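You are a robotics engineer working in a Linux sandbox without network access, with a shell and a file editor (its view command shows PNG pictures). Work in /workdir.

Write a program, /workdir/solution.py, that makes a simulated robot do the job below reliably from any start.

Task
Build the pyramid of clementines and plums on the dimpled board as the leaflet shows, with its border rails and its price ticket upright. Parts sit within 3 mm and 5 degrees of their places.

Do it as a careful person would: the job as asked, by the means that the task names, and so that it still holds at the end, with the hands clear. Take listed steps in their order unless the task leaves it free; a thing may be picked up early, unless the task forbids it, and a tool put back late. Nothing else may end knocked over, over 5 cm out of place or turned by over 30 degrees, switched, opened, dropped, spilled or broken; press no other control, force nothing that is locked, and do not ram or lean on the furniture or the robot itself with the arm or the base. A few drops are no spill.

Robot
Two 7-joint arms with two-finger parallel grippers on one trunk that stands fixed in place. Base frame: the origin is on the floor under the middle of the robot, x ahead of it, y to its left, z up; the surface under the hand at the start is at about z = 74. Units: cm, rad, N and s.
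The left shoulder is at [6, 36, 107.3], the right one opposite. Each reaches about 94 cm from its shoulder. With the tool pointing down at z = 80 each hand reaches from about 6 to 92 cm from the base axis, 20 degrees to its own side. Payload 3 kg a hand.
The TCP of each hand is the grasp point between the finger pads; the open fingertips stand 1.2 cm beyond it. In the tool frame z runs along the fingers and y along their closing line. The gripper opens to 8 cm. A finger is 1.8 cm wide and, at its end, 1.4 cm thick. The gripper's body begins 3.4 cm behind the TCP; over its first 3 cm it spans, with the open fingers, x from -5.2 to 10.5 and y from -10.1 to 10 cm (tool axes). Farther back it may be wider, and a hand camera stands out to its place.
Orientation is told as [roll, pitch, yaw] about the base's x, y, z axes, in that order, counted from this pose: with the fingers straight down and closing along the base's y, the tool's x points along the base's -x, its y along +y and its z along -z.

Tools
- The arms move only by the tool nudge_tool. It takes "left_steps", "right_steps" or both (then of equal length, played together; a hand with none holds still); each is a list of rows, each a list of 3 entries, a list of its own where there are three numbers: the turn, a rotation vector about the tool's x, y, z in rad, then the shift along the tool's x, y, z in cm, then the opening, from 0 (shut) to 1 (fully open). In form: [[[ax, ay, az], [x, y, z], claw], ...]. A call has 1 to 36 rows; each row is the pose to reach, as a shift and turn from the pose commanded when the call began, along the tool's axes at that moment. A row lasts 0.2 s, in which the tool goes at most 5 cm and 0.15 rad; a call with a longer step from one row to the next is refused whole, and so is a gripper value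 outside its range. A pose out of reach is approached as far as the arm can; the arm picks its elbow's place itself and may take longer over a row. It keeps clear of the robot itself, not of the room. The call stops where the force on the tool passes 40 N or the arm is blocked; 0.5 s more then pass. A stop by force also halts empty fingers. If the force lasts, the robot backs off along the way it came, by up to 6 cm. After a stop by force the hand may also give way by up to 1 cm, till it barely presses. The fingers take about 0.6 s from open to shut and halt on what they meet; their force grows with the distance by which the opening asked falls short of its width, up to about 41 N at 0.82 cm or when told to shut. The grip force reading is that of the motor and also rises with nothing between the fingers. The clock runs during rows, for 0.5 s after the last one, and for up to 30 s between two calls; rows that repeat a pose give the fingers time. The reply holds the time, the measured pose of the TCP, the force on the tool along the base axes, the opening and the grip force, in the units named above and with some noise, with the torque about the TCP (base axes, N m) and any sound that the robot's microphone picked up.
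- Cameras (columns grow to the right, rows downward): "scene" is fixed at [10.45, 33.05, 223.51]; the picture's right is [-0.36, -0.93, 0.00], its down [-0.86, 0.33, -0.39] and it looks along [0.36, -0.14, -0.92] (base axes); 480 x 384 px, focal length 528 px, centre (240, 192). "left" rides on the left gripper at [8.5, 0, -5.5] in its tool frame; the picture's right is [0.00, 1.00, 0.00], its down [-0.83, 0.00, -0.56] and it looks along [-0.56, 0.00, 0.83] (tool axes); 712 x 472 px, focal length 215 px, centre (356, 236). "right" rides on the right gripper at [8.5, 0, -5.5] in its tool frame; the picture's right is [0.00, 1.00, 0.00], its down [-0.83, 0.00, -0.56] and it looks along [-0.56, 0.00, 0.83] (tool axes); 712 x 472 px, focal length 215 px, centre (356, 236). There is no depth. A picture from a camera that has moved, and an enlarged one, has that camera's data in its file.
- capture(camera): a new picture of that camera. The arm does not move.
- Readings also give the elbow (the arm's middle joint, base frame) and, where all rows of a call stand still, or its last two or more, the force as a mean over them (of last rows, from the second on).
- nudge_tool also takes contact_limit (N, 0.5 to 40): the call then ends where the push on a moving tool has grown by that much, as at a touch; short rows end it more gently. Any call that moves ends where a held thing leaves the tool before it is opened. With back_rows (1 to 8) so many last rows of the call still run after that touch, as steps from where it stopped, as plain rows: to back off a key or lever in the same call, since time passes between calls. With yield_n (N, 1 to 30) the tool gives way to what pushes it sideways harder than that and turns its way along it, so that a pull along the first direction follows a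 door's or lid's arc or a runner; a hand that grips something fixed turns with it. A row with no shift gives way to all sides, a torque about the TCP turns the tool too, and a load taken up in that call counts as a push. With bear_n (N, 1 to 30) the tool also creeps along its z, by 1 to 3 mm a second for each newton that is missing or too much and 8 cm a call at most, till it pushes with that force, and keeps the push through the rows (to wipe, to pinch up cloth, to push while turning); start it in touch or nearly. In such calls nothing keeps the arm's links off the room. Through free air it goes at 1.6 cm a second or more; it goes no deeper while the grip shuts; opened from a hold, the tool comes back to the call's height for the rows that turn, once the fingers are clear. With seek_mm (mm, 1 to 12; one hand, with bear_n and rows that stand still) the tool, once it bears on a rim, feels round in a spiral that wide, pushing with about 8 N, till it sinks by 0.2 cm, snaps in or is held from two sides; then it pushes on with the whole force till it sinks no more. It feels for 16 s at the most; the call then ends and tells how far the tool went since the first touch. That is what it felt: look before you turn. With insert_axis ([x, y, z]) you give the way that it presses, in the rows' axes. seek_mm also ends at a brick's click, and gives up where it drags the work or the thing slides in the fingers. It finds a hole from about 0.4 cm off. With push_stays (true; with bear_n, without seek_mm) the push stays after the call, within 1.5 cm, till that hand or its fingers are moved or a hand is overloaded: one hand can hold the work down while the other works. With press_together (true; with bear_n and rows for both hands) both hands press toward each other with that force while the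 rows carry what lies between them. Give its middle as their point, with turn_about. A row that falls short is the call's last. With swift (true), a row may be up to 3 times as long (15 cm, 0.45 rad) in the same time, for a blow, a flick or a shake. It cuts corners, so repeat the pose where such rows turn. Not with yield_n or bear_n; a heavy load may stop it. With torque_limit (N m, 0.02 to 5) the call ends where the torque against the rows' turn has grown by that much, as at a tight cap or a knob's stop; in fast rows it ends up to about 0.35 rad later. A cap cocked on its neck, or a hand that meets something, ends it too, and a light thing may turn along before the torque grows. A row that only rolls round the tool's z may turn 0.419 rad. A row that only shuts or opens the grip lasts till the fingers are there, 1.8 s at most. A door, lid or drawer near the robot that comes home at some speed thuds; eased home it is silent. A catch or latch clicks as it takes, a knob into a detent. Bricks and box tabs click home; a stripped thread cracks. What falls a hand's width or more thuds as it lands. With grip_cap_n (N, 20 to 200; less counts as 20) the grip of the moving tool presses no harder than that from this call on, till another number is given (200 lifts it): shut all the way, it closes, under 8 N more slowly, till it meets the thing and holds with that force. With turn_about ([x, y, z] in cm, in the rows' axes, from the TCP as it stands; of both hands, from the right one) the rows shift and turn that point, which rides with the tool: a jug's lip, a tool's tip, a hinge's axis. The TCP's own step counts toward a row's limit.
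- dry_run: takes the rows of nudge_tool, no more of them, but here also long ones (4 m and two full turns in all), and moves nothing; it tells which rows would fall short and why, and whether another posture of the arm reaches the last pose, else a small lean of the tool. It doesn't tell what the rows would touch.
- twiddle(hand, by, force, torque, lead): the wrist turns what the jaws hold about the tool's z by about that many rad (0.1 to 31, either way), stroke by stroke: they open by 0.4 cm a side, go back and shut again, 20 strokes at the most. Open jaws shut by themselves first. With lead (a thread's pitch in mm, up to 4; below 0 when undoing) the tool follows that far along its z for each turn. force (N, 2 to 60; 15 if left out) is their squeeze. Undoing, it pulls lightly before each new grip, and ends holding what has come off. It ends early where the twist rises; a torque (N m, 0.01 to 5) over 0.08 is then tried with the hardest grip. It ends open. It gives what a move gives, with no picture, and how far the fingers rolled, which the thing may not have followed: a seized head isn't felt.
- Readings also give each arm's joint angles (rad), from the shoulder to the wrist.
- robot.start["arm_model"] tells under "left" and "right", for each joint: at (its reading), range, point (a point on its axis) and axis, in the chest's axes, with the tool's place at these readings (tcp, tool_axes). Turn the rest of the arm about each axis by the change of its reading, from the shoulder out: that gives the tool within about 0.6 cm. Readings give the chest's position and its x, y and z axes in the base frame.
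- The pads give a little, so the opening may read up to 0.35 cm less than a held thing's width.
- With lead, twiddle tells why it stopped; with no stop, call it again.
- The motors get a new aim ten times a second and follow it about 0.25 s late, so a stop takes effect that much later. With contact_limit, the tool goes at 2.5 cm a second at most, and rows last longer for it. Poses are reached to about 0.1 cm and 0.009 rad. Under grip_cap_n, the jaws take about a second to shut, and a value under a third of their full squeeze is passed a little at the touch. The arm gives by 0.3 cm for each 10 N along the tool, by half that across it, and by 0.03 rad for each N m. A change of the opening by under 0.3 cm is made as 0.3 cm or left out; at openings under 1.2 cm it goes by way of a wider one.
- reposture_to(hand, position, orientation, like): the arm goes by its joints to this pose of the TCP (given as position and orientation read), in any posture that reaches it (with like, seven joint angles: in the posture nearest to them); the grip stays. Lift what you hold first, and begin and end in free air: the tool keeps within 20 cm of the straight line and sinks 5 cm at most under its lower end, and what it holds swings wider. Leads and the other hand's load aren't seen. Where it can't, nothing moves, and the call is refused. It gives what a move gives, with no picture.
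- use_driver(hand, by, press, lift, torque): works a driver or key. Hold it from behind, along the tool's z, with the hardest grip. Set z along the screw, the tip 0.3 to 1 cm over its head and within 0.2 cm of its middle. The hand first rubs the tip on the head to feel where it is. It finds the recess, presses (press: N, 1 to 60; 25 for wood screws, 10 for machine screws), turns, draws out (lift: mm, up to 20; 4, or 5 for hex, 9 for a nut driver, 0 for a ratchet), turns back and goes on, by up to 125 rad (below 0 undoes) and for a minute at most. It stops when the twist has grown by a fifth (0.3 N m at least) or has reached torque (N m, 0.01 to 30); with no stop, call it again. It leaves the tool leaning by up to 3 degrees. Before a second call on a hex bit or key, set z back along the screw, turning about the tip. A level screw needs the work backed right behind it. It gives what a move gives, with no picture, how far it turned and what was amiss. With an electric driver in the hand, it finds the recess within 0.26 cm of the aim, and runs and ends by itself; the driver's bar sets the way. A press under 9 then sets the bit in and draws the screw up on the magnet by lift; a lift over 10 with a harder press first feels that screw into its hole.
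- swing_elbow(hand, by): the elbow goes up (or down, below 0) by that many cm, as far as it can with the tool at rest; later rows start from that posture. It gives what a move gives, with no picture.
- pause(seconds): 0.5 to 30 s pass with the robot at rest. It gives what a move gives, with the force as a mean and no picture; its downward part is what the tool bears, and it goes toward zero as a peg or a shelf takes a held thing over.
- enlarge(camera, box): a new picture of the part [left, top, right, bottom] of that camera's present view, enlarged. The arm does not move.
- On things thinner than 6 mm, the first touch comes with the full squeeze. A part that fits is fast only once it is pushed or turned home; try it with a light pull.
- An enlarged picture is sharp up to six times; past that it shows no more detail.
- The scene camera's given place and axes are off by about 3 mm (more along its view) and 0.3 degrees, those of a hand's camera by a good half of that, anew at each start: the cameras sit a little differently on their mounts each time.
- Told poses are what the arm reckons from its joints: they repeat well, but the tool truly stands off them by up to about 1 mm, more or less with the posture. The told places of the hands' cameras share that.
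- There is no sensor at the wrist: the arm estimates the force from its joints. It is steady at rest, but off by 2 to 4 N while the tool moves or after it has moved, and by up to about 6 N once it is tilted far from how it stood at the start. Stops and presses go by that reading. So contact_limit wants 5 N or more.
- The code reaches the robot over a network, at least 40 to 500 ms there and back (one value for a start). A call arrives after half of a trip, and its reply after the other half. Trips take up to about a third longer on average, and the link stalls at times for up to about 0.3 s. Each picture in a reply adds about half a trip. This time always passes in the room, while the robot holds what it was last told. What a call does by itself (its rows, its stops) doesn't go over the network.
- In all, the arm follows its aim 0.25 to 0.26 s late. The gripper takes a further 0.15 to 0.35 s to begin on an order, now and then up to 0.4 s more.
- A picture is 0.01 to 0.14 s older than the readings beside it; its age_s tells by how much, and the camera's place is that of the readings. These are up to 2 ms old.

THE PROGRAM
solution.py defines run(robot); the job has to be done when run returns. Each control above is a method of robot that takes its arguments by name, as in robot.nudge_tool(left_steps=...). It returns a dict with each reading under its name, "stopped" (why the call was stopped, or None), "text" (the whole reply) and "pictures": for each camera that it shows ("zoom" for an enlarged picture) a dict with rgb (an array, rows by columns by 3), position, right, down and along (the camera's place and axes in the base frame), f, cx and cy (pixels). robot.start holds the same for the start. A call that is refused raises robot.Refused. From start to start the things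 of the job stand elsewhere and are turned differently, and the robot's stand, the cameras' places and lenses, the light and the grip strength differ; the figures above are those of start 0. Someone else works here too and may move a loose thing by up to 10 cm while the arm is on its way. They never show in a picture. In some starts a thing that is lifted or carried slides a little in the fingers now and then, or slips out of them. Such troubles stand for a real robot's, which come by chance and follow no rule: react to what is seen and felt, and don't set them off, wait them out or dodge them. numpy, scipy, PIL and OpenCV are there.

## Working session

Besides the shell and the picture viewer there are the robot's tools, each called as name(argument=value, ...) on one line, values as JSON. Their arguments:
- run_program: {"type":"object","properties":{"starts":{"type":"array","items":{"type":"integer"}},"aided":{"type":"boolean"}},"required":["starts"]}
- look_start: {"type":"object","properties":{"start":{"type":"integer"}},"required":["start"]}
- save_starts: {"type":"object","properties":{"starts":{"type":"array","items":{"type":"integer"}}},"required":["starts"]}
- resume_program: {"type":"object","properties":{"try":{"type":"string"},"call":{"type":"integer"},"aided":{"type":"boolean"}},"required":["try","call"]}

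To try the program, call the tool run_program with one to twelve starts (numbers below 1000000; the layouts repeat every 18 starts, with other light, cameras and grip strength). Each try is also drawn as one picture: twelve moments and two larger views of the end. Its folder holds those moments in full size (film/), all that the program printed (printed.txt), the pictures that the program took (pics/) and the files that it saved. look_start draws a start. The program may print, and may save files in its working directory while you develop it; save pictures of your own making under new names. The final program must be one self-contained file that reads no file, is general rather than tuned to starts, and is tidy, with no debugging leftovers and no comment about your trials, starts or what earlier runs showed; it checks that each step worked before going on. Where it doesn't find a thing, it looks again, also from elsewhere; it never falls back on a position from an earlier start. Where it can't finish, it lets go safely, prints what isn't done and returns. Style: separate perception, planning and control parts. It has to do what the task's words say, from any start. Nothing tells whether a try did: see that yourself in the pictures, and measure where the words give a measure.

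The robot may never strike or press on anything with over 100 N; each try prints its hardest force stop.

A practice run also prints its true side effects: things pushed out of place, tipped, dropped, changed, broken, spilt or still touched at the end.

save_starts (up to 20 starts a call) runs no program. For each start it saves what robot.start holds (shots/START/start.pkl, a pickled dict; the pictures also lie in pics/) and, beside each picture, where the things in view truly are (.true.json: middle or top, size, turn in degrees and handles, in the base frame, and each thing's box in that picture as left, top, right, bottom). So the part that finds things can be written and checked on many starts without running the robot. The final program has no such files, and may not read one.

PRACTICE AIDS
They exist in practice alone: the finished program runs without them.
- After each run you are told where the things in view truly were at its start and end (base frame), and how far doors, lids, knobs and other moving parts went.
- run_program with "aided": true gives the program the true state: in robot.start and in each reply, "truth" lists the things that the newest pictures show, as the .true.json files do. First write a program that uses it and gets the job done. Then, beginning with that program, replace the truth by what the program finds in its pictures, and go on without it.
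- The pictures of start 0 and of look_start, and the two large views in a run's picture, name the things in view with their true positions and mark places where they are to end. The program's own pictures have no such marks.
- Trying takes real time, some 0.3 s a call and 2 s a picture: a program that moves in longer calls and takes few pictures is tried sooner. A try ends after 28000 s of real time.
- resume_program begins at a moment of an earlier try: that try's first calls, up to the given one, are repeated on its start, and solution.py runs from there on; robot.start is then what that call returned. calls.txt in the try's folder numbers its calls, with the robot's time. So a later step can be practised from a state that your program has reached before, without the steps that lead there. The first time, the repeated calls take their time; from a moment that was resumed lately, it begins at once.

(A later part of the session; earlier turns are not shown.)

```bash
cd /workdir && cat src/d_scene.py src/f_control.py
```

```text
# ======================================================================================================
# Perception: keeping track of the things
# ======================================================================================================

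PARTS = {kind: sum(place.kind == kind for place in PLACES) for kind in WIDTH}
SLIDES = sorted(((x, 0, z, 0, pitch, 0) for x in (0, 1.1, -1.1, 2.2, -2.2) for z in (0, -0.7)
                 for pitch in (0, 0.12, -0.12, 0.26, -0.26)), key=lambda slide: norm(np.array(slide) * [1, 1, 1, 9, 9, 9]))[1:]


class Scene:
    def __init__(self):
        self.table = self.leaflet = self.board = self.last_seen = None
        self.things, self.false_tickets = [], 0

    def loose(self, kind=None):
        return [thing for thing in self.things if thing.kind in ([kind] if kind else PARTS)
                and not thing.place and not thing.hold]

    def placed(self):
        return [thing for thing in self.things if thing.place]

    def beside_board(self):
        return [thing for thing in self.things if thing is not self.board and not thing.place]

    def empty(self, places):
        return [place for place in places if not any(thing.place is place for thing in self.things)]

    def missing(self, kind=None):
        kinds = [kind] if kind else PARTS
        return sum(PARTS[k] for k in kinds) - sum(thing.kind in kinds for thing in self.things)

    def on_board(self, thing):
        return self.board.solids[0].distance(thing.pose.p * [1, 1, 0] + Z * TABLE_Z) < 0.5

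    def holders_of(self, thing):
        """The holder, if this is the ticket and stands in it."""
        return [holder for holder in self.things if (thing.kind, thing.roll, holder.kind) == ("ticket", 0, "holder")
                and norm(holder.pose.p - thing.pose.p) < 1.5]

    def space(self, *but):
        return Space(self.table, [thing for thing in self.things if thing not in but and not thing.hold])

    def forget(self, thing):
        note("lost", thing.kind, thing.pose.p)
        self.things.remove(thing)
        self.last_seen = thing.pose.p

    def felt_nothing(self, thing):
        """An empty holder can look much like one with the ticket in it, so more is asked of the next sighting."""
        if self.holders_of(thing):
            self.false_tickets += 1
            self.forget(thing)

    def seat(self, thing, place):
        thing.pose, thing.hold, thing.place = self.board.pose @ place.pose, None, place

    def move_board(self, pose):
        self.board.pose = pose
        for thing in self.placed():
            self.seat(thing, thing.place)

    def find_setting(self, views):
        """The table and the leaflet."""
        self.table = find_table(views)
        if self.table:
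            for view in views[-2:]:
                set_balance(view, self.table)
            self.leaflet = find_leaflet(views, self.table)
        self.things = [self.leaflet] if self.leaflet else []
        return bool(self.leaflet)

    def refine_setting(self, views):
        fit(self.table, views, self.things, reaches=(1.0, 0.5, 0.3))
        self.leaflet.pose = Pose(self.leaflet.pose.p, self.table.pose.R)
        fit(self.leaflet, views, self.things, ON_A_LEVEL[:3] + NO_TURN, (1.0, 0.6, 0.3))

    def locate_board(self, views):
        """The support and the pose of the best fit of the board.  One that was seen before has not turned round."""
        headings = [self.board.pose.yaw] if self.board else degrees(0, 270, 90)
        return find_board(views, self.table, self.beside_board(), [thing.place for thing in self.placed()], headings)

    def find_board(self, view):
        support, pose = self.locate_board([view])
        note("  find board", support, pose.p, np.degrees(pose.yaw))
        if support < (0.55 if self.placed() else 0.8):
            return False
        if not self.board:
            self.board = Thing("board", pose)
            self.things.append(self.board)
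        self.move_board(pose)
        return True

    def discover(self, views):
        """Searches the views for the parts that are not accounted for.  One that lies in its place counts as placed."""
        fallen = self.last_seen is not None
        known = len(self.things)
        for kind in FRUITS:
            if self.missing(kind):
                self.things += find_fruits(kind, self.missing(kind), views, self.table, self.things, fallen)
        for kind in RAILS:
            if self.missing(kind):
                self.things += find_rails(kind, self.missing(kind), views, self.table, self.things, fallen)
        note("found", [(t.kind, t.pose.p.round(1).tolist(), t.roll) for t in self.things[known:]][:3])
        if self.missing("ticket"):
            others = [thing for thing in self.things if thing.kind != "holder"]
            found = find_ticket(views, self.table, others, min(0.4 + 0.2 * self.false_tickets, 0.9))
            self.things = others + found if found else self.things
        for place in self.empty(PLACES):
            for thing in self.loose(place.kind):
                if place.miss(self.board, thing.pose)[0] < 1.2 and not thing.roll and self.sits(place, views, thing):
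                    self.seat(thing, place)
            if place.kind not in FRUITS and self.missing(place.kind) and self.empty([place]) and self.sits(place, views):
                self.things.append(Thing(place.kind, self.board.pose))
                self.seat(self.things[-1], place)
        if self.missing("ticket") and fallen:
            self.things += filter(None, [find_flat_ticket(views, self.table, self.things)])

    def track_board(self, view):
        """Brings the board's pose up to date.  Fails unless it is about where it was, and fits no better a dimple farther on."""
        fit_from = functools.partial(fit_board, places=[thing.place for thing in self.placed()], views=[view],
                                     others=self.beside_board(), freedom=(1, 1, 0.03, 1e-4, 1e-4, 0.1))
        support, pose = fit_from(self.board.pose)
        change = self.board.pose.inv() @ pose
        if support < 0.85 or norm(change.p) > 0.3: note("  board", support, change.p, np.degrees(change.yaw))
        rivals = (fit_from(pose @ Pose((x, y, 0)))[0] for x, y in DIMPLES if (x == 0) != (y == 0))
        if support < 0.55 or norm(pose.p - self.board.pose.p) > 1.0 or support < 0.85 and max(rivals) > support:
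            return False
        self.move_board(pose)
        return True

    def track_held(self, thing, view):
        """Finds how the part really lies between the fingers."""
        thing.pose = view.tool @ thing.hold
        if thing.kind in FRUITS:
            support = refit(thing, [view], self.things, (0.3, 0.1, 0.3) + NO_TURN, [], (0.9, 0.5, 0.3, 0.15))
        elif thing.flat:
            support = refit(thing, [view], self.things, (0.4, 0.05, 0.05, 0.02, 0.05, 0.01),
                            [(x, 0, 0, 0, 0, 0) for x in both(0.5)], SHORT_OF_TEXT)
        elif thing.kind == "ticket":
            support = fit_edge_on(thing, view, max(TABLE_Z + SLOT_TOP - thing.pose.p[2], 0))
            fit(thing, [view], self.things, (1e-3, 0.1, 1e-3, 0.005, 1e-4, 0.005), (0.2, 0.12, 0.08))
        else:
            reaches = (0.8, 0.5, 0.3, 0.15, 0.1)
            support = fit(thing, [view], self.things, (0.05, 0.1, 0.08, 0.003, 0.01, 0.01), reaches[2:])[0]
            if support < 0.8:
                thing.pose = view.tool @ thing.hold
                support = refit(thing, [view], self.things, (0.5, 0.1, 0.3, 0.003, 0.08, 0.01), SLIDES, reaches)
        change = (view.tool @ thing.hold).inv() @ thing.pose
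        if thing.kind not in FRUITS or support < 0.6 or norm(change.p) > 0.3: note("  held", support, change.p, np.degrees(rotation_vector(change.R)))
        if support > 0.45:
            thing.hold = view.tool.inv() @ thing.pose
        thing.pose = view.tool @ thing.hold
        return support > 0.45

    def track_loose(self, view, wanted=None, enough=0.7):
        """Brings the loose parts near the camera up to date, and looks for those that are no longer where they were.
        The wanted one has to show enough of its edges."""
        count = len(self.things)
        for thing in self.loose():
            if thing is wanted or norm(thing.pose.p - view.pose.p) < 28 and in_sight(thing, view, self.things) > 0.7:
                before, fruit = thing.pose, thing.kind in FRUITS
                riders = self.holders_of(thing)
                if thing.flat:
                    support = fit_flat_ticket(thing, [view], self.things)
                else:
                    support = refit(thing, [view], self.things, freedom_of(thing), SIDEWAYS if thing is wanted else [],
                                    (0.9,) + REACHES, riders)
                coloured = not fruit or colour_share(thing, [view], self.things) > 0.6
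                if thing is wanted and (support < 0.85 or norm(thing.pose.p - before.p) > 0.5 or not fruit) or support < 0.3 or not coloured: note("  loose", thing.kind, support, coloured, thing.pose.p - before.p)
                if support < (enough if thing is wanted else 0.2 if fruit else 0.4) - 0.2 * len(riders) or not coloured:
                    self.forget(thing)
                elif support < 0.7 and thing is not wanted:
                    carry(thing, riders, before)
        if len(self.things) < count:
            self.discover([view])

    def seen_at(self, place, views, but):
        """The right part as the views show it at a place, with the support of its edges and its share of colour.
        The ticket may lean; its edges alone cannot be told from those of the slot's block."""
        others, options = [other for other in self.things if other is not but], []
        freedom = IN_A_SLOT if place.kind == "ticket" else ON_PEGS if place.kind in RAILS else IN_A_POCKET
        for lean in (0, *both(TICKET_LEAN)) if place.kind == "ticket" else (0,):
            thing = Thing(place.kind, self.board.pose @ place.pose @ Pose(axes=turn(X * lean)))
            options.append((thing, fit(thing, views, others, freedom)[0], colour_share(thing, views, others)))
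        return max(options, key=lambda option: (option[1] - 0.8 * option[0].pose.tilt) * np.sqrt(option[2]))

    def evidence(self, place, views, but):
        """How well the views show the edges, and the colour, of the right part sitting at a place."""
        thing, support, share = self.seen_at(place, views, but)
        distance, angle = place.miss(self.board, thing.pose)
        if place.kind not in FRUITS or support < 0.6 or share < 0.7 or distance > 0.25: note("  sits", place.kind, support, share, distance, np.degrees(angle))
        return support * (distance < 0.6 and angle < np.radians(5)), share

    def sits(self, place, views, but=None):
        edges, colour = self.evidence(place, views, but)
        return edges > 0.5 and place.kind not in FRUITS or edges > 0.3 and colour > 0.55 and place.kind not in RAILS

    def inspect(self, views):
        """Forgets the placed parts whose places lie open to a view and do not show them."""
        for thing in self.placed():
            clear = [view for view in views if in_sight(thing, view, self.things) > 0.6]
            if clear and sum(self.evidence(thing.place, clear, thing)) < 0.8:
                self.forget(thing)


# ======================================================================================================
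# Control: moving one arm
# ======================================================================================================

ROW_TIME, ROWS_PER_CALL = 0.2, 30
TRAVEL_SPEED, CREEP_SPEED = 9.0, 2.4
TOUCH_FORCE, LEAST_SQUEEZE, GENTLE_GRIP, FULL_GRIP = 8.0, 1.5, 20, 200
FRUIT_PINCH, EDGE_PINCH = 0.58, 0.54


class Arm:
    def __init__(self, robot, side):
        self.robot, self.side, self.name = robot, side, "left" if side > 0 else "right"
        self.read(robot.start)
        self.camera, self.opening, self.load = Camera(), 1.0, None

    def read(self, reply):
        axes = Rotation.from_euler("xyz", reply[self.name + "_orientation"]).as_matrix() @ FINGERS_DOWN
        self.pose, self.gap = Pose(reply[self.name + "_position"], axes), reply[self.name + "_finger_gap"]
        self.squeeze = reply[self.name + "_finger_force"]

    @property
    def stance(self):
        return stance_of(self.side, self.pose)

    def near(self, stance, distance=0.5, angle=0.05):
        off = self.stance - stance
        return norm(off[:3]) < distance and norm(off[3:]) < angle

    def send(self, poses, **options):
        """Plays rows to these poses and tells whether they ran to their end."""
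        steps = [self.pose.inv() @ pose for pose in poses]
        rows = [[rotation_vector(step.R).tolist(), step.p.tolist(), self.opening] for step in steps]
        reply = self.robot.nudge_tool(**{self.name + "_steps": rows}, **options)
        self.read(reply)
        trace(self, reply, poses[-1])
        if reply["stopped"]:
            self.wait(1.5)
        return not reply["stopped"]

    def wait(self, seconds):
        self.read(self.robot.pause(seconds=seconds))

    def move(self, stances, **options):
        """Goes through the stances in straight lines, slowing down at each, and tells whether it got there."""
        rows, here = [], self.stance
        for stance in stances:
            count = len(between(here, stance, TRAVEL_SPEED * ROW_TIME, 0.085)) + 1
            shares = np.arange(1, count + 1) / count
            rows += list(here + np.outer(shares ** 2 * (3 - 2 * shares), stance - here))
            here = stance
        for part in np.array_split(np.array(rows), -(-len(rows) // ROWS_PER_CALL)):
            if not self.send([stance_pose(row) for row in part], **options) or not self.near(part[-1], 1.5, 0.1):
                return False
        return True

    def creep(self, stance, limit=TOUCH_FORCE, speed=CREEP_SPEED):
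        """Goes to a stance close by, ever more slowly, and stops at a touch.  Returns by how much it fell short."""
        here = self.stance
        count = len(between(here, stance, speed * ROW_TIME / 1.5, 0.025))
        rows = here + np.outer(np.sin(np.arange(1, count + 1) / count * np.pi / 2), stance - here)
        for part in np.array_split(rows, -(-count // ROWS_PER_CALL)):
            if not self.send([stance_pose(row) for row in part], contact_limit=limit):
                break
        return norm(self.pose.p - stance[:3])

    def wipe(self, change):
        """Slowly changes the stance by so much, while the fingertips bear on what they touch."""
        count = len(between(0 * change, change, CREEP_SPEED * ROW_TIME / 1.5, 0.04))
        rows = self.stance + np.outer(np.clip(np.arange(-2, count + 1) / count, 0, 1), change)
        self.send([stance_pose(row) for row in rows], bear_n=0.75 * TOUCH_FORCE)

    def open(self, gap, cap=FULL_GRIP):
        """Drives the fingers to a gap; under a low cap on their force they go slowly."""
        gap = min(gap, FULL_GAP)
        if abs(self.opening * FULL_GAP - gap) > 0.01:
            self.opening = gap / FULL_GAP
            self.send([self.pose], grip_cap_n=cap)

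    def shut(self, thing):
        """Grips a part, and tells whether it is there.  In the shut jaws fruit would bruise and a ticket held by its
        edges might buckle, so these are only pinched."""
        if thing.kind in FRUITS:
            self.open(thing.width - FRUIT_PINCH, GENTLE_GRIP)
        else:
            self.open(thing.width - EDGE_PINCH if thing.flat else 0.0)
        if not self.holds(thing):
            self.wait(1.0)
        return self.holds(thing)

    def holds(self, thing):
        return 0.4 * thing.width < self.gap < thing.width + 0.35 and self.squeeze > LEAST_SQUEEZE

    def look(self):
        if self.load:
            self.load.pose = self.pose @ self.load.hold
        picture = self.robot.capture(camera=self.name)["pictures"][self.name]
        return View(picture, self.camera, self.pose, self.gap)
```

```bash
cd /workdir && cat src/e_plan.py
```

```text
# ======================================================================================================
# Planning: stances of the hand, the room around the arm, and routes
# ======================================================================================================
# A stance is (x, y, z, yaw, lean x, lean y): fingers down, turned by yaw, then pointing towards the lean.
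# A side is 1 for the left arm and -1 for the right one.

def stance_axes(stances):
    stances = np.asarray(stances, float)
    return turn(stances[..., 5:6] * X - stances[..., 4:5] * Y) @ turn(stances[..., 3:4] * Z) @ FINGERS_DOWN


def stance_pose(stance):
    return Pose(stance[:3], stance_axes(stance))


def bearing(side, points):
    return np.arctan2(points[..., 1] - side * SHOULDER[1], points[..., 0] - SHOULDER[0])


def stance_of(side, pose):
    """The stance of a tool pose, with the yaw as the wrist gets there."""
    lean = unit(pose.R[:2, 2]) * np.arccos(np.clip(-pose.R[2, 2], -1, 1))
    yaw = Pose(pose.p, turn([-lean[1], lean[0], 0]) @ pose.R @ FINGERS_DOWN).yaw
    middle = bearing(side, pose.p) + side * WRIST_TURN.mean()
    return np.array([*pose.p, middle + wrap(yaw - middle), *lean])


def moved(stances, shift):
    return stances + np.concatenate(np.broadcast_arrays(shift, np.zeros(3)), -1)


def drawn_back(stances, distance):
    return moved(stances, -distance * stance_axes(stances)[..., 2])


def between(a, b, step, turn_step):
    """Stances from just after a up to b."""
    count = int(max(norm(b[:3] - a[:3]) / step, norm(b[3:] - a[3:]) / turn_step)) + 1
    return a + np.outer(np.arange(1, count + 1) / count, b - a)


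def arm_balls(side, stances):
    """The wrist's middle, and the centres and radii of balls that cover the wrist and the forearm."""
    tcp, along = stances[:, :3], stance_axes(stances)[:, :, 2]
    ahead = unit((tcp - WRIST_BACK * along - SHOULDER * [1, side, 1]) * [1, 1, 0])
    forearm = unit(ahead - 0.5 * Z)
    across = unit(forearm - along * (forearm * along).sum(-1, keepdims=True))
    wrist, inwards = tcp - WRIST_BACK * along - WRIST_ASIDE * across, side * np.cross(along, across)
    balls = [(tcp - back * along, 4.6) for back in (12.5, 15, 17.5, 20, 23, 26)]
    balls += [(wrist + 4.4 * across, 5.0), (wrist, 5.6), (wrist + 4 * inwards, 5.6), (wrist + 8 * inwards, 5.4),
              (wrist + 7 * inwards - 7 * forearm, 5.0), (wrist - 16 * forearm, 7.0)]
    return wrist, np.stack([centre for centre, _ in balls], 1), np.array([radius for _, radius in balls])


def ease(side, stances):
    """1 or more where the arm is at ease, falling to 0 at the end of its reach."""
    stretch = norm(arm_balls(side, stances)[0] - SHOULDER * [1, side, 1])
    twist = side * (stances[:, 3] - bearing(side, stances))
    return np.min([(stretch - STRETCH[0]) / 3, (STRETCH[1] - stretch) / 2,
                   (twist - WRIST_TURN[0]) / 0.3, (WRIST_TURN[1] - twist) / 0.3], axis=0)


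def strain(side, stances):
    spare = ease(side, stances)
    return np.where(spare < 0, np.inf, ramp(spare, 1, 0))


def crowding_of(share):
    """0 with a full share of the berth, growing as it shrinks, and fast once a touch is likely."""
    return 5 * np.maximum(1 - share, 0) ** 2 + 60 * np.maximum(0.15 - share, 0)


class Space:
    """What the arm has to keep clear of, each solid with the berth that it should be given."""

    FAR = 4.0

    def __init__(self, table, things):
        depth, width = TABLE_HALF
        room = [(Box.span(both(99), both(99), (-9, 0)), 1.4), (Box.span((depth, 99), both(99), (0, 99)), 1.4)]
        for side in (-1, 1):
            room += [(Box.span((-depth - 15, depth), (side * (width + 2), side * 99), (0, 12)), 1.6),
                     (Box.span((depth - 16, depth), (side * (width + 1), side * 99), (0, 30)), 1.6)]
        self.obstacles = [(solid.placed(table.pose), berth) for solid, berth in room]
        for thing in things:
            berth = 1.6 if thing.kind == "leaflet" else 0.5 if thing.place or thing.kind == "board" else 0.9
            self.obstacles += [(solid, berth) for solid in thing.solids]
        self.table, self.things = table, things
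        self.leaflet = next(thing for thing in things if thing.kind == "leaflet")

    def gaps(self, side, stances, gap, load=(), obstacles=None):
        """The distance, for each stance and each obstacle, of the arm and of the solids in its hand."""
        boxes = finger_solids(gap) + HAND_BODY + HAND_FITTINGS + [part for part in load if isinstance(part, Box)]
        parts = boxes + [part for part in load if isinstance(part, Ball)]
        wire = np.concatenate([box.wire(0.7) for box in boxes])
        tcp, axes = stances[:, :3], stance_axes(stances)
        _, centres, radii = arm_balls(side, stances)
        middle = tcp - 5 * axes[:, :, 2]
        span = norm(wire + 5 * Z).max() + self.FAR
        gaps = []
        for solid, _ in obstacles or self.obstacles:
            least = np.minimum((solid.distance(centres) - radii).min(1), self.FAR)
            near = solid.distance(middle) < span
            if near.any():
                probes, radius = solid.probes()
                probes = (probes - tcp[near, None]) @ axes[near]
                found = [part.distance(probes).min(1) - radius for part in parts]
                if isinstance(solid, Box):
                    turned = axes[near].transpose(0, 2, 1)
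                    found.append(solid.distance(tcp[near, None] + wire @ turned).min(1))
                    found += [solid.distance(tcp[near] + ball.centre @ turned) - ball.radius for ball in parts[len(boxes):]]
                least[near] = np.minimum(least[near], np.min(found, axis=0))
            gaps.append(least)
        return np.stack(gaps, 1)

    def crowding(self, side, stances, gap, load=()):
        return crowding_of((self.gaps(side, stances, gap, load) / [berth for _, berth in self.obstacles]).min(1))

    def near_wall(self, side, a, b, gap, load=()):
        return self.gaps(side, between(a, b, 1.5, 0.1), gap, load, self.obstacles[1:2]).min() < 2.0

    def route(self, side, start, goal, gap, load=()):
        """Stances that lead to the goal over the things on the table, or None."""
        goods = Box.span(both(99), both(99), (0, 5.7)).placed(self.table.pose)
        obstacles = self.obstacles + [(goods, 0.3)]
        berths = 1.0 + np.array([berth for _, berth in obstacles])
        ends = np.array([start, goal])
        end_gaps = self.gaps(side, ends, gap, load, obstacles)
        nodes = np.concatenate([ends, self.detours(side, start), self.detours(side, goal)])
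        nodes = nodes[np.isfinite(strain(side, nodes)) | (np.arange(len(nodes)) < 2)]
        costs = norm((nodes[:, None] - nodes) * [1, 1, 1.3, 8, 15, 15]) + 0.5

        def shortfall(stances):
            gaps = self.gaps(side, stances, gap, load, obstacles)
            way = norm(stances[:, None, :3] - ends[:, :3])[..., None]
            wanted = np.minimum(berths, (end_gaps + 0.12 * way - 0.1).min(1))
            needed = np.minimum(0.3 * berths, (np.minimum(end_gaps, 0.5) + 0.04 * way - 0.15).min(1))
            return np.where((gaps < needed).any(1), np.inf, np.maximum(wanted - gaps, 0).max(1))

        blocked = 2 + np.flatnonzero(np.isinf(shortfall(nodes[2:])))
        costs[blocked] = costs[:, blocked] = np.inf
        checked = set()
        while True:
            total, before = dijkstra(costs, indices=1, return_predecessors=True)
            if not np.isfinite(total[0]):
                return None
            chain = [0]
            while chain[-1] != 1:
                chain.append(before[chain[-1]])
            legs = [leg for leg in zip(chain, chain[1:]) if leg not in checked]
            if not legs:
                return nodes[chain[1:]]
            for a, b in legs:
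                stances = between(nodes[a], nodes[b], 1.2, 0.1)
                beyond = np.isinf(strain(side, stances[3:])).any()
                costs[a, b] = costs[b, a] = np.inf if beyond else costs[a, b] + 40 * shortfall(stances).max()
                checked |= {(a, b), (b, a)}

    def detours(self, side, stance):
        """Stances above, beside and short of a stance, which lead round the leaflet and the shoulder and over the pyramid."""
        x, y, _ = self.leaflet.pose.into(stance[:3])
        aside = (0, 4 * np.sign(y), 9 * np.sign(y)) if x > -14 and abs(y) > LEAFLET_HALF - 5 else (0,)
        shifts = [self.leaflet.pose.R @ (back, out, 0) for out in aside for back in {-0.25 * abs(out), min(-14 - x, 0)}]
        outwards = (stance[:3] - SHOULDER * [1, side, 1]) * [1, 1, 0]
        shifts += [unit(outwards) * out for out in (4, 8) if norm(outwards) < 36]
        nodes = [moved(stance, shift + Z * rise) for shift in shifts for rise in (0, 1.2, 3.5, 7, 12)]
        return np.array([node for node in nodes if (node != stance).any()] + [drawn_back(stance, 6)])

    def way_out(self, point):
        """The step by which a hand above a point gets out into the open."""
        x, y, _ = self.leaflet.pose.into(point)
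        return self.leaflet.pose.R @ (-1.0, 5.0 * np.sign(y), 1.0) if x > -3 else self.leaflet.pose.R @ (-2.0, 0, 3.0)


# ======================================================================================================
# Planning: how to take a part and how to put it down
# ======================================================================================================

HALF_TURN = Pose.level(0, 0, 0, np.pi)
FRUIT_DEPTH = 0.5
APPROACH = 4.5
HOPELESS = 16.0
LONGEST_PULL = 4.2
SKIM = 0.7
MEETING_POINT, HANDS_APART = np.array([46.0, 0.0, 98.0]), {"green rail": 8.2, "white rail": 8.2, "ticket": 5.8}


class Move:
    """A stance at which the fingers open to gap or shut from it; hold is the part's pose in the tool frame.
    The way leads there; from its last stance, the gate, the hand looks at its work.  It may drag the part to an end."""

    def __init__(self, stance, way, gap, hold, cost, end=None):
        self.stance, self.way, self.gate, self.end = stance, way, way[-1], end
        self.gap, self.hold, self.cost = gap, hold, cost


def best_stance(space, side, stances, costs, gap, bound=np.inf):
    """The index and cost of the best stance under the bound, with the room on the way in and out counted in."""
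    stations = [(stances, 1.0), (drawn_back(stances, APPROACH), 0.4), (moved(stances, Z * APPROACH), 0.3),
                (drawn_back(stances, APPROACH / 2), 0.2)]
    costs = costs + np.max([strain(side, station) for station, _ in stations], axis=0)
    best, order = None, np.argsort(costs)
    for first in range(0, len(order), 32):
        batch = order[first:first + 32]
        for station, weight in stations:
            batch = batch[costs[batch] < bound]
            if len(batch):
                costs[batch] += weight * space.crowding(side, station[batch], gap)
        if len(batch) and costs[batch].min() < bound:
            best = batch[np.argmin(costs[batch])]
            bound = costs[best]
    return best, bound


def preference(now, failed=(), weight=1):
    """The cost of stances: for turning away from the present one, and for being like those that failed."""
    def cost(stances):
        change = norm(stances[:, 3:] - now[3:])
        likeness = sum(ramp(norm((stances - stance) * [0.1, 0.1, 0.1, 1, 2, 2]), 0.7, 0.2) for stance in failed)
        return weight * 0.12 * change + 0.2 * (change > 0.06) + 1.5 * likeness
    return cost


def attitudes(first_yaw, leans, ways):
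    """Rows of (yaw, lean x, lean y) all round."""
    leans = [(0, 0)] + [lean * np.array([np.cos(way), np.sin(way)]) for lean in np.radians(leans)
                        for way in first_yaw + np.arange(ways) * 2 * np.pi / ways]
    return np.array([[yaw, *lean] for yaw in wrap(first_yaw, np.pi / 12) + degrees(-270, 270, 15) for lean in leans])


def round_stances(centre, rows, inside):
    """Stances of these attitudes that bring the point inside, of the tool frame, to the centre."""
    stances = np.column_stack([np.tile(centre, (len(rows), 1)), rows])
    return moved(stances, -(stance_axes(stances) @ np.asarray(inside)[..., None])[..., 0])


def plan_fruit_take(space, side, fruit, bias, last=None):
    """Takes the best of a grid of attitudes.  In a tight corner, the best of several parts of the grid are
    reshaped for more room.  last is an earlier plan to start from."""
    middle = Z * FRUIT_DEPTH

    def best_of(rows, gap, price, bound):
        stances = round_stances(fruit.pose.p, rows, middle)
        costs = price + 2 * norm(rows[:, 1:]) + bias(stances)
        best, cost = best_stance(space, side, stances, costs, gap, bound)
        return None if best is None else Move(stances[best], [drawn_back(stances[best], APPROACH)], gap, Pose(middle), cost)

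    if last:
        move = best_of(last.stance[None, 3:], last.gap, 0, 2.0) if len(last.way) == 1 else thread_in(space, side, fruit, last)
        if move and move.cost < max(last.cost + 2, 2.0):
            return move
    grid = attitudes(0.0, (12, 24, 35), 8)
    move = best_of(grid, 7.2, 0, 1.5) or best_of(grid, 5.9, 0.6, 1.8)
    if move:
        return move
    sector = np.floor(grid[:, 0] / np.radians(45))
    seeds = filter(None, (best_of(grid[sector == k], 7.2, 0, 200) for k in np.unique(sector)))
    for seed in sorted(seeds, key=lambda seed: seed.cost)[:5]:
        option = thread_in(space, side, fruit, seed)
        option.cost += bias(option.stance[None])[0]
        if option.cost < (move.cost if move else HOPELESS):
            move = option
        if move and move.cost < 3.0:
            break
    return move


def thread_in(space, side, fruit, seed):
    """Reshapes a way to a fruit for the most room.  The unknowns are the hand's attitude, the fruit's place between
    the fingers, and how far the gate lies off the straight way back."""
    gap, way_out = FULL_GAP - 0.1, space.way_out(fruit.pose.p)
    obstacles = space.obstacles + [(fruit.solids[0], 0.6)]
    berths = np.array([berth for _, berth in obstacles])
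    usual, scales = np.array([0, 0, 0, 0, 0, FRUIT_DEPTH] + [0] * 6), np.array([9, .5, .5, .4, 2, .6, 5, 5, 4, .7, .5, .5])
    low = np.array([-9, -1.1, -1.1, -0.3, -1.1, 0.1, -4, -4, -2, -1, -1, -1])
    high = np.array([9, 1.1, 1.1, 0.3, 1.1, 0.7, 4, 4, 2, 1, 1, 1])

    def stations(rows):
        grips = round_stances(fruit.pose.p, rows[:, :3], rows[:, 3:6])
        gates = drawn_back(grips, APPROACH) + rows[:, 6:]
        return np.stack([grips + share * (gates - grips) for share in np.linspace(0, 1, 5)]
                        + [moved(gates, share * way_out) for share in (0.3, 0.6, 1.0)], 1)

    def shares(rows):
        """The share of each berth that is kept at each station, by the arm and by the fruit on its way out."""
        stances = stations(rows).reshape(-1, 6)
        kept = space.gaps(side, stances, gap, obstacles=obstacles) / berths
        centres = stances[:, :3] + stance_axes(stances)[:, :, 2] * FRUIT_DEPTH
        carried = [(solid.distance(centres) - FRUIT_R + 0.5) / 0.9 for solid, _ in space.obstacles[1:]]
        return np.column_stack([kept, np.min(carried, axis=0), 0.3 + ease(side, stances)]).reshape(len(rows), -1)

    def misfit(rows):
        return np.column_stack([np.maximum(1 - shares(rows), 0) ** 2, 0.25 * (rows - usual) / scales])

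    def slopes(row):
        values = misfit(row + np.vstack([np.zeros(12), np.diag(scales * 2e-3)]))
        return (values[1:] - values[0]).T / (scales * 2e-3)

    row = np.array([*seed.stance[3:], *seed.hold.p, *(seed.gate - drawn_back(seed.stance, APPROACH))])
    row = least_squares(lambda r: misfit(r[None])[0], np.clip(row, low + 1e-3, high - 1e-3), slopes, (low, high),
                        x_scale=np.minimum(scales, 1), ftol=3e-3, max_nfev=30).x
    way = stations(row[None])[0]
    cost = 1.0 + 2 * norm(row[1:3]) + crowding_of(shares(row[None]).min()) + strain(side, way).max()
    return Move(way[0], [way[-1], way[4]], gap, Pose(row[3:6]), cost)


def plank_hold(shift, height, pitch):
    return Pose((-shift, 0, height), turn(Y * np.radians(pitch)) @ FINGERS_DOWN).inv()


def plank_holds(kind, roll=0):
    """Ways to hold a rail or the ticket, each with its price: shifted along it, higher, pitched about the closing line.
    The best ones give the camera a view of a rail's end.  One that has rolled over must leave room for the other hand."""
    if kind == "ticket" and roll:
        heights, shifts, pitches = (FINGER_TIP,), (HANDS_APART[kind] / 2,), (0,)
    elif kind == "ticket":
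        heights, shifts, pitches = (TICKET_TOP - 0.3,), (0, -1.2, 1.2), (0, -10, 10, -20, 20)
    elif roll:
        heights, shifts, pitches = height_of(kind, roll) + np.array([-0.2, 0.1]), (6.5, 5.3, 4.1), (0,)
    else:
        heights, shifts, pitches = (RAIL_TOP - 0.35, RAIL_TOP), (1.5, 0.3, 3.5, -1.8, -3.5, -5.5), (0, -12, 12, -24, 24)
    holds = [(plank_hold(shift, height, pitch), 0.3 * (j + k) + abs(pitch) / 12)
             for j, height in enumerate(heights) for k, shift in enumerate(shifts) for pitch in pitches]
    return sorted(holds, key=lambda option: option[1])


def plank_stances(side, pose, hold):
    return np.array([stance_of(side, end @ hold.inv()) for end in (pose, pose @ HALF_TURN)])


def plan_plank_take(space, side, plank, target, bias, dearest=HOPELESS):
    """A rail or the ticket has to be taken in such a way that it can then be put at the target, unless it changes hands.
    For a flat ticket the fingertips go right down to what it lies on, so the room is judged a little above that."""
    move, pose = None, plank.pose.levelled() if plank.flat else plank.pose
    for hold, price in plank_holds(plank.kind, plank.roll):
        if price >= min(move.cost if move else np.inf, dearest):
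            break
        put = None if plank.roll else plan_put(space, side, plank, hold, target, bias)
        later, stances = put.cost if put else 0, plank_stances(side, pose, hold)
        for spare, extra in ((2.0, 0), (1.2, 0.2), (0.7, 0.6)) if put or plank.roll else ():
            costs, gap = price + extra + later + bias(stances), plank.width + spare
            best, cost = best_stance(space, side, moved(stances, Z * SKIM * plank.flat), costs, gap,
                                     move.cost if move else 2 * HOPELESS)
            if best is not None and cost - later < HOPELESS:
                move = Move(stances[best], [moved(stances[best], Z * APPROACH)], gap, hold, cost)
    return move


def plan_take(space, side, thing, target, bias, last=None):
    """The space is that without the thing."""
    if thing.kind in FRUITS:
        return plan_fruit_take(space, side, thing, bias, last)
    return plan_plank_take(space, side, thing, target, bias)


def plan_put(space, side, thing, hold, target, bias):
    """How to put down a part that is held so.  Where the fingers have no room, a fruit is let go a little higher."""
    gap, hover = max(thing.width + 0.7, 2.2), 2.8 if thing.kind == "ticket" else APPROACH
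    if thing.kind in FRUITS:
        stances = round_stances(target.p, attitudes(target.yaw, (16,), 8), hold.p)
        drops = np.repeat((0.1, 0.4, 0.7, 1.0, 1.4, 1.9, 2.4), len(stances))
        stances = moved(np.tile(stances, (7, 1)), np.outer(drops, Z))
        costs = drops + 1.5 * norm(stances[:, 4:])
    else:
        stances, costs = plank_stances(side, target.shifted(Z * SKIM * thing.flat), hold), 0
    best, cost = best_stance(space, side, stances, costs + bias(stances), gap, HOPELESS)
    return None if best is None else Move(stances[best], [moved(stances[best], Z * hover)], gap, hold, cost)


def plan_hand_over(side, plank):
    """The hands meet at a right angle, with their cameras turned away from each other.  Returns the stance of the
    hand that gives the plank, the move of the one that takes it, and the roll that the plank has for that one."""
    options, height = [], plank.width
    hold = plank_hold(HANDS_APART[plank.kind] + plank.hold.p[0], height - 0.35, 0)
    for yaw in (0, np.pi):
        give = round_stances(MEETING_POINT, [(-side * yaw, 0, -side * np.pi / 4)], plank.hold.out(Z * plank.height / 2))[0]
        take = round_stances(MEETING_POINT, [(side * (np.pi - yaw), 0, side * np.pi / 4)], hold.out(Z * height / 2))[0]
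        _, y, z = ((stance_pose(take) @ hold).inv() @ stance_pose(give) @ plank.hold @ rolled(plank.kind, plank.roll)).R[:, 2]
        move = Move(take, [drawn_back(take, 20), drawn_back(take, APPROACH)], RAIL_TOP + 2.5, hold, -z)
        options.append((give, move, round(np.arctan2(-y, z) / (np.pi / 2)) % 4))
    return min(options, key=lambda option: round(option[1].cost))


def plan_pull(table, leaflet, board, places, limit):
    """The shift of the board away from the leaflet that gives the hand room at those of the places that need it."""
    space, away = Space(table, [leaflet]), -leaflet.pose.R[:, 0]
    pulls = np.arange(0, max(limit, 0) + 0.01, 0.1)
    costs = 0.1 * pulls + 0.5 * (pulls > 0)
    for place in (place for place in places if place.kind not in FRUITS):
        options = [space.crowding(side, moved(stance, np.outer(pulls, away)), WIDTH[place.kind] + 0.8)
                   for side in (1, -1) for stance in plank_stances(side, board.pose @ place.pose, plank_holds(place.kind)[0][0])]
        costs += np.min(options, axis=0)
    return away * pulls[np.argmin(costs)]


def roomier_pose(space, side, ticket, holder):
    """The pose, a short pull and a slight turn away, in which the ticket would be easiest to take."""
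    def free(pose):
        return all(Thing("holder", pose @ ticket.pose.inv() @ holder.pose).gap_to(other) > min(holder.gap_to(other), 1.0) - 0.2
                   for other in space.things)

    def cost(pose):
        holds = plank_holds("ticket")
        stances = np.concatenate([plank_stances(side, pose, hold) for hold, _ in holds])
        costs = np.repeat([price for _, price in holds], 2) + 0.1 * norm(pose.p - ticket.pose.p)
        return best_stance(space, side, stances, costs, 1.5)[1] + abs(wrap(pose.yaw - ticket.pose.yaw))

    poses = [ticket.pose.shifted(turn(Z * way) @ space.leaflet.pose.R[:, 0] * pull) @ Pose.level(0, 0, 0, angle)
             for way in degrees(90, 270, 30) for pull in (2.0, LONGEST_PULL - 0.4) for angle in degrees(-22, 22, 11)]
    return min(filter(free, poses), key=cost, default=ticket.pose)


def plan_swivel(space, side, ticket, holder, bias):
    """The hand is too wide for a ticket that stands close along the wall or half behind the leaflet.  Shut askew on it,
    or on its very end, the fingers can draw it with its holder to where there is room.  The space is that without the two."""
    end, crowded = roomier_pose(space, side, ticket, holder), Space(space.table, space.things + [ticket])
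    grips = [(shift, pitch, degrees(-70, 70, 10), 6.5) for shift in (0, -2, 2) for pitch in (0, -7, 7, -15, 15, -30, 30)]
    grips += [(shift, pitch, degrees(-10, 10, 10), 2.4) for shift in (-3.1, 3.1) for pitch in range(-40, 41, 8)]
    move = None
    for (shift, pitch, skews, gap), flip in itertools.product(grips, (Pose(), HALF_TURN)):
        hold = plank_hold(shift, TICKET_TOP - 0.3, pitch)
        straight, last = ticket.pose @ flip @ hold.inv(), stance_of(side, end @ flip @ hold.inv())
        stances = np.array([stance_of(side, Pose(straight.p, turn(Z * skew) @ straight.R)) for skew in skews])
        load = [solid.placed(hold @ flip @ ticket.pose.inv()) for solid in holder.solids]
        room = np.min([space.gaps(side, stances + share * (last - stances), 1.0, load, space.obstacles[1:]).min(1)
                       for share in (0, 0.3, 0.6, 1)], axis=0)
        costs = crowding_of(room / 1.2) + strain(side, last[None]) + np.abs(stances[:, 3] - last[3]) + abs(pitch) / 30
        best, cost = best_stance(crowded, side, stances, costs + bias(stances), gap, move.cost if move else HOPELESS)
        if best is not None:
            move = Move(stances[best], [moved(stances[best], Z * APPROACH)], gap, hold, cost, last)
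    return move


def plan_slide(space, side, ticket, on_tray, bias):
    """A flat ticket that is propped up or lies in a corner is drawn, under the tips of the shut fingers, to where it lies
    level with room around it.  It cannot be drawn up onto a tray that it does not lean on.  The space is that without it."""
    start, hold = ticket.pose.levelled(), plank_holds("ticket", ticket.roll)[0][0]
    outline, around = (np.insert(patch(both(TICKET_HALF[0] + margin / 4), both(TICKET_TOP / 2 + margin), 0.5), 2, 0, axis=1)
                       for margin in (0, 2.0))
    on_table = ticket.pose.out(outline)[:, 2].max() < TABLE_Z + TRAY_TOP / 2

    def room(points):
        points = points * [1, 1, 0] + Z * (TABLE_Z + 0.8)
        return np.array([solid.distance(points).min() for solid, _ in space.obstacles[1:]])

    def cost(shift):
        way = np.concatenate([start.out(outline) + share * shift for share in (0.25, 0.5, 0.75, 1)])
        squeeze = np.minimum(room(start.out(outline)), 0.5) - room(way)
        share = on_tray(start.out(around) + shift)
        if squeeze.max() > 0.3 or on_table and on_tray(way) > 0.1 or space.table.pose.into(way)[:, 0].min() < -TABLE_HALF[0]:
            return np.inf
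        end = Pose((*(start.p + shift)[:2], TABLE_Z + round(share) * TRAY_TOP + SKIM), start.R)
        grip = best_stance(space, side, plank_stances(side, end, hold), np.zeros(2), TICKET_TOP + 2.0)[1]
        return min(grip, 2 * HOPELESS) + 40 * min(share, 1 - share) + 0.15 * norm(shift)

    shift = min((turn(Z * way) @ X * distance for way in degrees(0, 330, 30) for distance in (2.5, 5, 7.5, 10)), key=cost)
    rows = attitudes(0.0, (12, 24), 8)
    stances = round_stances(ticket.pose.out(Z * ticket.height) + 1.2 * unit(shift), rows, Z * FINGER_TIP)
    costs = 3 * norm(rows[:, 1:]) + bias(stances) + space.crowding(side, moved(stances, shift + Z * 2 * SKIM), 0.0)
    best, _ = best_stance(space, side, moved(stances, Z * 2 * SKIM), costs, 0.0, HOPELESS)
    if best is None or np.isinf(cost(shift)):
        return None
    return Move(stances[best], [moved(stances[best], Z * APPROACH)], 0.0, None, 0.0, moved(stances[best], shift))


def plan_sweep(space, side, rail, on_tray, bias, target):
    """A rail that cannot be taken where it lies is drawn and turned, under the tips of the open fingers, to a pose close by
    where it can.  The space is that without it."""
    start, outline = rail.pose.levelled(), np.concatenate([solid.wire(1.0) for solid in rail.solids_at(Pose())])
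    stances = plank_stances(side, start @ Pose.level(0, 0, 0, np.pi / 2), plank_hold(0, rail.height + FINGER_TIP, 0))

    def after(change):
        return Pose.level(*(start.p + change[:3]), start.yaw + change[3])

    def room(points):
        to_edge = (TABLE_HALF - np.abs(space.table.pose.into(points)[:, :2])).min()
        return np.array([solid.distance(points).min() for solid, _ in space.obstacles[1:]] + [to_edge])

    def free(change):
        way = [after(share * change).out(outline) for share in np.linspace(0, 1, 7)]
        squeeze = np.minimum(room(way[0]), 0.5) - room(np.concatenate(way))
        return squeeze.max() < 0.15 and max(map(on_tray, way)) < on_tray(way[0]) + 0.04

    def effort(change):
        return 0.2 * norm(change[:3]) + 1.5 * abs(change[3])

    changes = [np.array([*turn(Z * way) @ X * distance, angle, 0, 0]) for way in degrees(0, 330, 30)
               for distance in (1.5, 3.5, 6, 9) for angle in degrees(-60, 60, 20)]
    move, bound = None, HOPELESS
    for change in sorted(changes, key=effort):
        if effort(change) >= bound:
            break
        take = free(change) and plan_plank_take(space, side, Thing(rail.kind, after(change), rail.roll), target, bias, 1.0)
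        if take:
            ends = stances + change
            costs = effort(change) + take.cost + bias(stances) + strain(side, ends) + space.crowding(side, ends, FULL_GAP)
            best, bound = best_stance(space, side, stances, costs, FULL_GAP, bound)
            if best is not None:
                move = Move(stances[best], [moved(stances[best], Z * APPROACH)], FULL_GAP, None, bound, ends[best])
    return move
```

```bash
cd /workdir && sed -n 1,270p src/g_task.py
```

```text
# ======================================================================================================
# The task
# ======================================================================================================

MOST_SETBACKS, MOST_ROUNDS = 8, 70
AIMS = [(0, 0), (0, -0.08), (0, 0.08), (0.12, 0), (-0.12, 0), (0.1, -0.15), (-0.1, 0.15), (-0.1, -0.15), (0.1, 0.15)]


class Unable(Exception):
    """The job cannot be carried on."""


class Job:
    def __init__(self, robot):
        self.arms = [Arm(robot, side) for side in (1, -1)]
        self.scene = Scene()
        self.failed, self.vacated = [], []
        self.setbacks, self.pulled, self.swivelled, self.given_up_on = 0, 0.0, False, 0

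    # ---- getting about -------------------------------------------------------------------------------

    def go(self, arm, stance):
        """Goes to a stance by a free route, feeling its way where that runs close to the wall."""
        space = self.scene.space()
        load = arm.load.solids_at(arm.load.hold) if arm.load else []
        route = space.route(arm.side, arm.stance, stance, arm.gap, load)
        if route is None:
            note("no route", arm.stance, stance)
            return False
        for goal in route:
            start = arm.stance
            if space.near_wall(arm.side, start, goal, arm.gap, load):
                if not arm.move([goal], contact_limit=1.5 * TOUCH_FORCE):
                    return False
            elif not arm.move([goal]):
                return False
        return True

    def park(self, arm):
        rest = np.array([36.0, 42.0 * arm.side, 108.0, 0, 0, 0])
        return arm.near(rest, 3, 0.3) or self.go(arm, rest)

    def travel(self, arm, stance):
        """Goes to a stance once the other arm is out of the way."""
        return all(self.park(other) for other in self.arms if other is not arm) and self.go(arm, stance)

    def bias(self, arm):
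        return preference(arm.stance, self.failed)

    # ---- looking round -------------------------------------------------------------------------------

    def view_of(self, point, height=20.0, yaw=0.0):
        """A view of a point of the table, from the nearest place above it where the hand is clear of the leaflet."""
        table, arm = self.scene.table.pose, next((arm for arm in self.arms if arm.load), self.arms[int(point[1] < 0)])
        x, y, _ = table.into(point)
        x = np.clip(x - 3, -TABLE_HALF[0], table.into(self.scene.leaflet.pose.p)[0] - 8)
        stance = np.array([*table.out((x, np.clip(y, -50, 50), height)), yaw, -0.2, 0])
        while ease(arm.side, stance[None])[0] < 1 and norm(stance[:2] - [40, 30 * arm.side]) > 2:
            stance[:2] += unit([40, 30 * arm.side] - stance[:2])
        if self.travel(arm, stance) and not arm.load:
            arm.open(FULL_GAP)
        self.still_holds(arm)
        return arm.look()

    def overview(self):
        """A view of each half of the table."""
        views = []
        for arm in self.arms:
            x, y, _ = self.scene.table.pose.out((-6, 34 * arm.side, 0))
            self.go(arm, np.array([x, y, TABLE_Z + 33, 0, -0.25, 0]))
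            views.append(arm.look())
        return views

    def survey(self):
        scene, views = self.scene, []
        for x, y, z in ((38, 28, 112), (32, 36, 118), (36, 22, 122)):
            for arm in self.arms:
                arm.move([np.array([x, y * arm.side, z, 0, 0, 0.0])])
                views.append(arm.look())
            if scene.find_setting(views):
                break
        else:
            raise Unable("the table and the leaflet were not found")
        views += self.overview()
        self.search_board(scene.locate_board(views)[1].p)
        near = [view for arm in self.arms for view in self.calibrate(arm)]
        scene.refine_setting(views + near)
        scene.discover(views)
        note("survey", scene.table.pose.p, scene.leaflet.pose.p, scene.board.pose.p, np.degrees(scene.board.pose.yaw), "missing", scene.missing())

    def calibrate(self, arm):
        """Looks at the board with the hand turned three ways, which tells how its camera sits."""
        views = []
        for yaw in np.radians((45, -30, -105)):
            x, y, _ = self.scene.board.pose.p
            self.travel(arm, np.array([x - 2, y + 3 * arm.side, TABLE_Z + 17, arm.side * yaw, 0, 0]))
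            views.append(arm.look())
        calibrate(arm.camera, self.scene.board, views, self.scene.things)
        note("calibrated", arm.camera.offset[:3], np.degrees(arm.camera.offset[3:]), self.scene.board.pose.p)
        return views

    def search_board(self, around=None):
        """Looks for the board from high enough to see all of it; it may have been moved."""
        around = self.scene.board.pose.p if around is None else around
        for x, y, height in ((0, 0, 22), (-4, 12, 20), (-4, -12, 20), (-6, 0, 28), (0, 30, 26), (0, -30, 26)):
            if self.scene.find_board(self.view_of(around + [x, y, 0], height)):
                return
        raise Unable("the board was not found")

    def search(self):
        """Looks for the missing parts: where one was last seen, on the board, and then all over the table."""
        scene = self.scene
        points = [scene.board.pose.p] + [scene.table.pose.out((x, y, 0)) for x, y in (
            (-12, 25), (12, 30), (12, 50), (-12, 48), (-12, -25), (12, -30), (12, -50), (-12, -48), (-20, 0))]
        if scene.last_seen is not None:
            points = [scene.last_seen] + sorted(points, key=lambda point: norm(point - scene.last_seen))
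        for point in points:
            view = self.view_of(point)
            if norm((point - scene.board.pose.p)[:2]) < 12 and scene.track_board(view):
                scene.inspect([view])
            scene.track_loose(view)
            scene.discover([view])
            if not scene.missing():
                break
        self.given_up_on = scene.missing()

    def inspect(self):
        """Checks from both sides that all that was placed is still there."""
        board = self.scene.board.pose.p
        views = [self.view_of(board + Y * aside - X * 4, 19) for aside in (8, -8)]
        if not all([self.scene.track_board(view) for view in views]):
            self.search_board()
        self.scene.inspect(views)

    # ---- taking a part -------------------------------------------------------------------------------

    def choose(self, things, target):
        """The one of the things that is easiest to bring to the target, the arm for it, and the move that takes it."""
        options = []
        for thing in sorted(things, key=lambda thing: norm(thing.pose.p - target.p)):
            for arm in sorted(self.arms, key=lambda arm: -arm.side * (thing.pose.p[1] + target.p[1] / 2)):
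                move = plan_take(self.scene.space(thing), arm.side, thing, target, self.bias(arm))
                if move:
                    options.append((move.cost, thing, arm, move))
                    break
            if options and options[-1][0] < 1.5:
                break
        return min(options, key=lambda option: option[0])[1:] if options else None

    def enter(self, arm, move):
        """Brings the open hand to the gate of a move."""
        if not arm.near(move.gate, 2.5, 0.4) and not self.travel(arm, move.way[0]):
            return False
        arm.open(move.gap)
        if len(move.way) > 1:
            return arm.creep(move.gate, 1.5 * TOUCH_FORCE) < 0.5
        return arm.near(move.gate, 0.2, 0.02) or arm.move([move.gate])

    def leave(self, arm, move):
        for stance in move.way[::-1]:
            if not (arm.creep(stance, 2 * TOUCH_FORCE) < 1.0 if len(move.way) > 1 else arm.move([stance])):
                return

    def grip(self, arm, thing, move):
        """Goes from the gate down to a part and shuts the fingers on it; if that fails, opens them and goes back."""
        deeper = SKIM * thing.flat
        if arm.creep(drawn_back(move.stance, -deeper)) < 0.35 + deeper and arm.shut(thing):
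            note("  gripped", arm.gap, arm.squeeze, arm.pose.p - move.stance[:3])
            return True
        note("  grip failed", arm.gap, arm.pose.p - move.stance[:3])
        self.failed.append(move.stance)
        if arm.gap < 0.4 * thing.width:
            self.scene.felt_nothing(thing)
        arm.open(move.gap)
        self.leave(arm, move)
        return False

    def finds(self, arm, thing):
        """Brings the thing's pose up to date from the hand's view, and tells whether it is still about there."""
        if thing.place:
            return self.scene.track_board(arm.look())
        self.scene.track_loose(arm.look(), thing, max(0.7 - 0.1 * self.setbacks, 0.4))
        return thing in self.scene.things

    def seize(self, arm, thing, move, replan):
        """Looks at the thing from close by, in case it is not quite where it was, and grips it.  replan gives a new
        move from the last one.  Returns the move that has gripped it."""
        for _ in range(3):
            note(" seize", thing.kind, show(move))
            if not self.enter(arm, move):
                self.failed.append(move.stance)
                return None
            last, move = move, self.finds(arm, thing) and replan(move)
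            if move and arm.near(move.gate, 1.2, 0.15):
                return move if self.enter(arm, move) and self.grip(arm, thing, move) else None
            if len(last.way) > 1:
                self.leave(arm, last)
            if not move:
                break
        return None

    def take(self, arm, thing, target, move):
        """Lifts a part that is to go to the target."""
        scene = self.scene
        move = self.seize(arm, thing, move,
                          lambda last: plan_take(scene.space(thing), arm.side, thing, target, self.bias(arm), last))
        if not move:
            return False
        if thing.kind in RAILS and not scene.on_board(thing):
            self.vacated.append(thing.pose)
        arm.load, thing.hold = thing, move.hold.shifted(-Y * move.hold.p[1])
        if (arm.pose @ thing.hold).R[:, 0] @ thing.pose.R[:, 0] < 0:
            thing.roll = -thing.roll % 4
        if thing.kind in FRUITS and norm(move.stance[4:]) > 0.1:
            arm.move([moved(arm.stance, 0.6 * Z)])
        self.leave(arm, move)
        return self.still_holds(arm)

    def stand_up(self, giver):
        """A rail or the ticket that has rolled over changes hands until it is held from above.
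        Returns the hand that has it last."""
        plank = giver.load
        while plank.roll:
            self.scene.track_held(plank, giver.look())
            taker = self.arms[int(giver.side > 0)]
            stance, move, roll = plan_hand_over(giver.side, plank)
            note(" hand over", plank.roll, roll, show(move))
            arrived = self.travel(giver, stance)
            if not (self.still_holds(giver) and arrived and self.go(taker, move.way[0])):
                break
            taker.open(move.gap)
            if not (taker.move([move.gate]) and self.grip(taker, Thing(plank.kind, plank.pose, roll), move)):
                taker.move([move.way[0]])
                self.still_holds(giver)
                break
            giver.open(plank.width + 2.0)
            giver.move([drawn_back(stance, 20)])
            giver.load, taker.load, plank.hold, plank.roll, giver = None, plank, move.hold, roll, taker
        return giver

    def drag(self, arm, move, end):
        """Draws what the fingers have gripped over the table, lets go and rises.  Returns the hand's motion."""
        start = arm.pose
        arm.creep(end, 2.5 * TOUCH_FORCE)
        motion = arm.pose @ start.inv()
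        arm.open(min(move.gap, arm.gap + 2.0))
        arm.move([moved(arm.stance, Z * APPROACH)])
        return motion

    def still_holds(self, arm):
        if arm.load and not arm.holds(arm.load):
            arm.load.pose = arm.pose @ arm.load.hold
            self.scene.forget(arm.load)
            arm.load = None
            arm.wait(2.0)
        return bool(arm.load)

    # ---- putting a part down -------------------------------------------------------------------------

    def line_up(self, arm, goal):
        """Holds the part right above a pose on the board, as the camera sees both.  Returns the move that puts it there."""
        scene, thing, seen = self.scene, arm.load, False
        for looks in range(7):
            bias, slack = preference(arm.stance, weight=4 if seen else 1), 4 if thing.kind in FRUITS else max(looks - 1, 1)
            move = plan_put(scene.space(), arm.side, thing, thing.hold, scene.board.pose @ goal, bias)
            if not move or seen and arm.near(move.gate, 0.25 * slack, 0.01 * slack):
                return move
            note(" put", goal.p, show(move))
```

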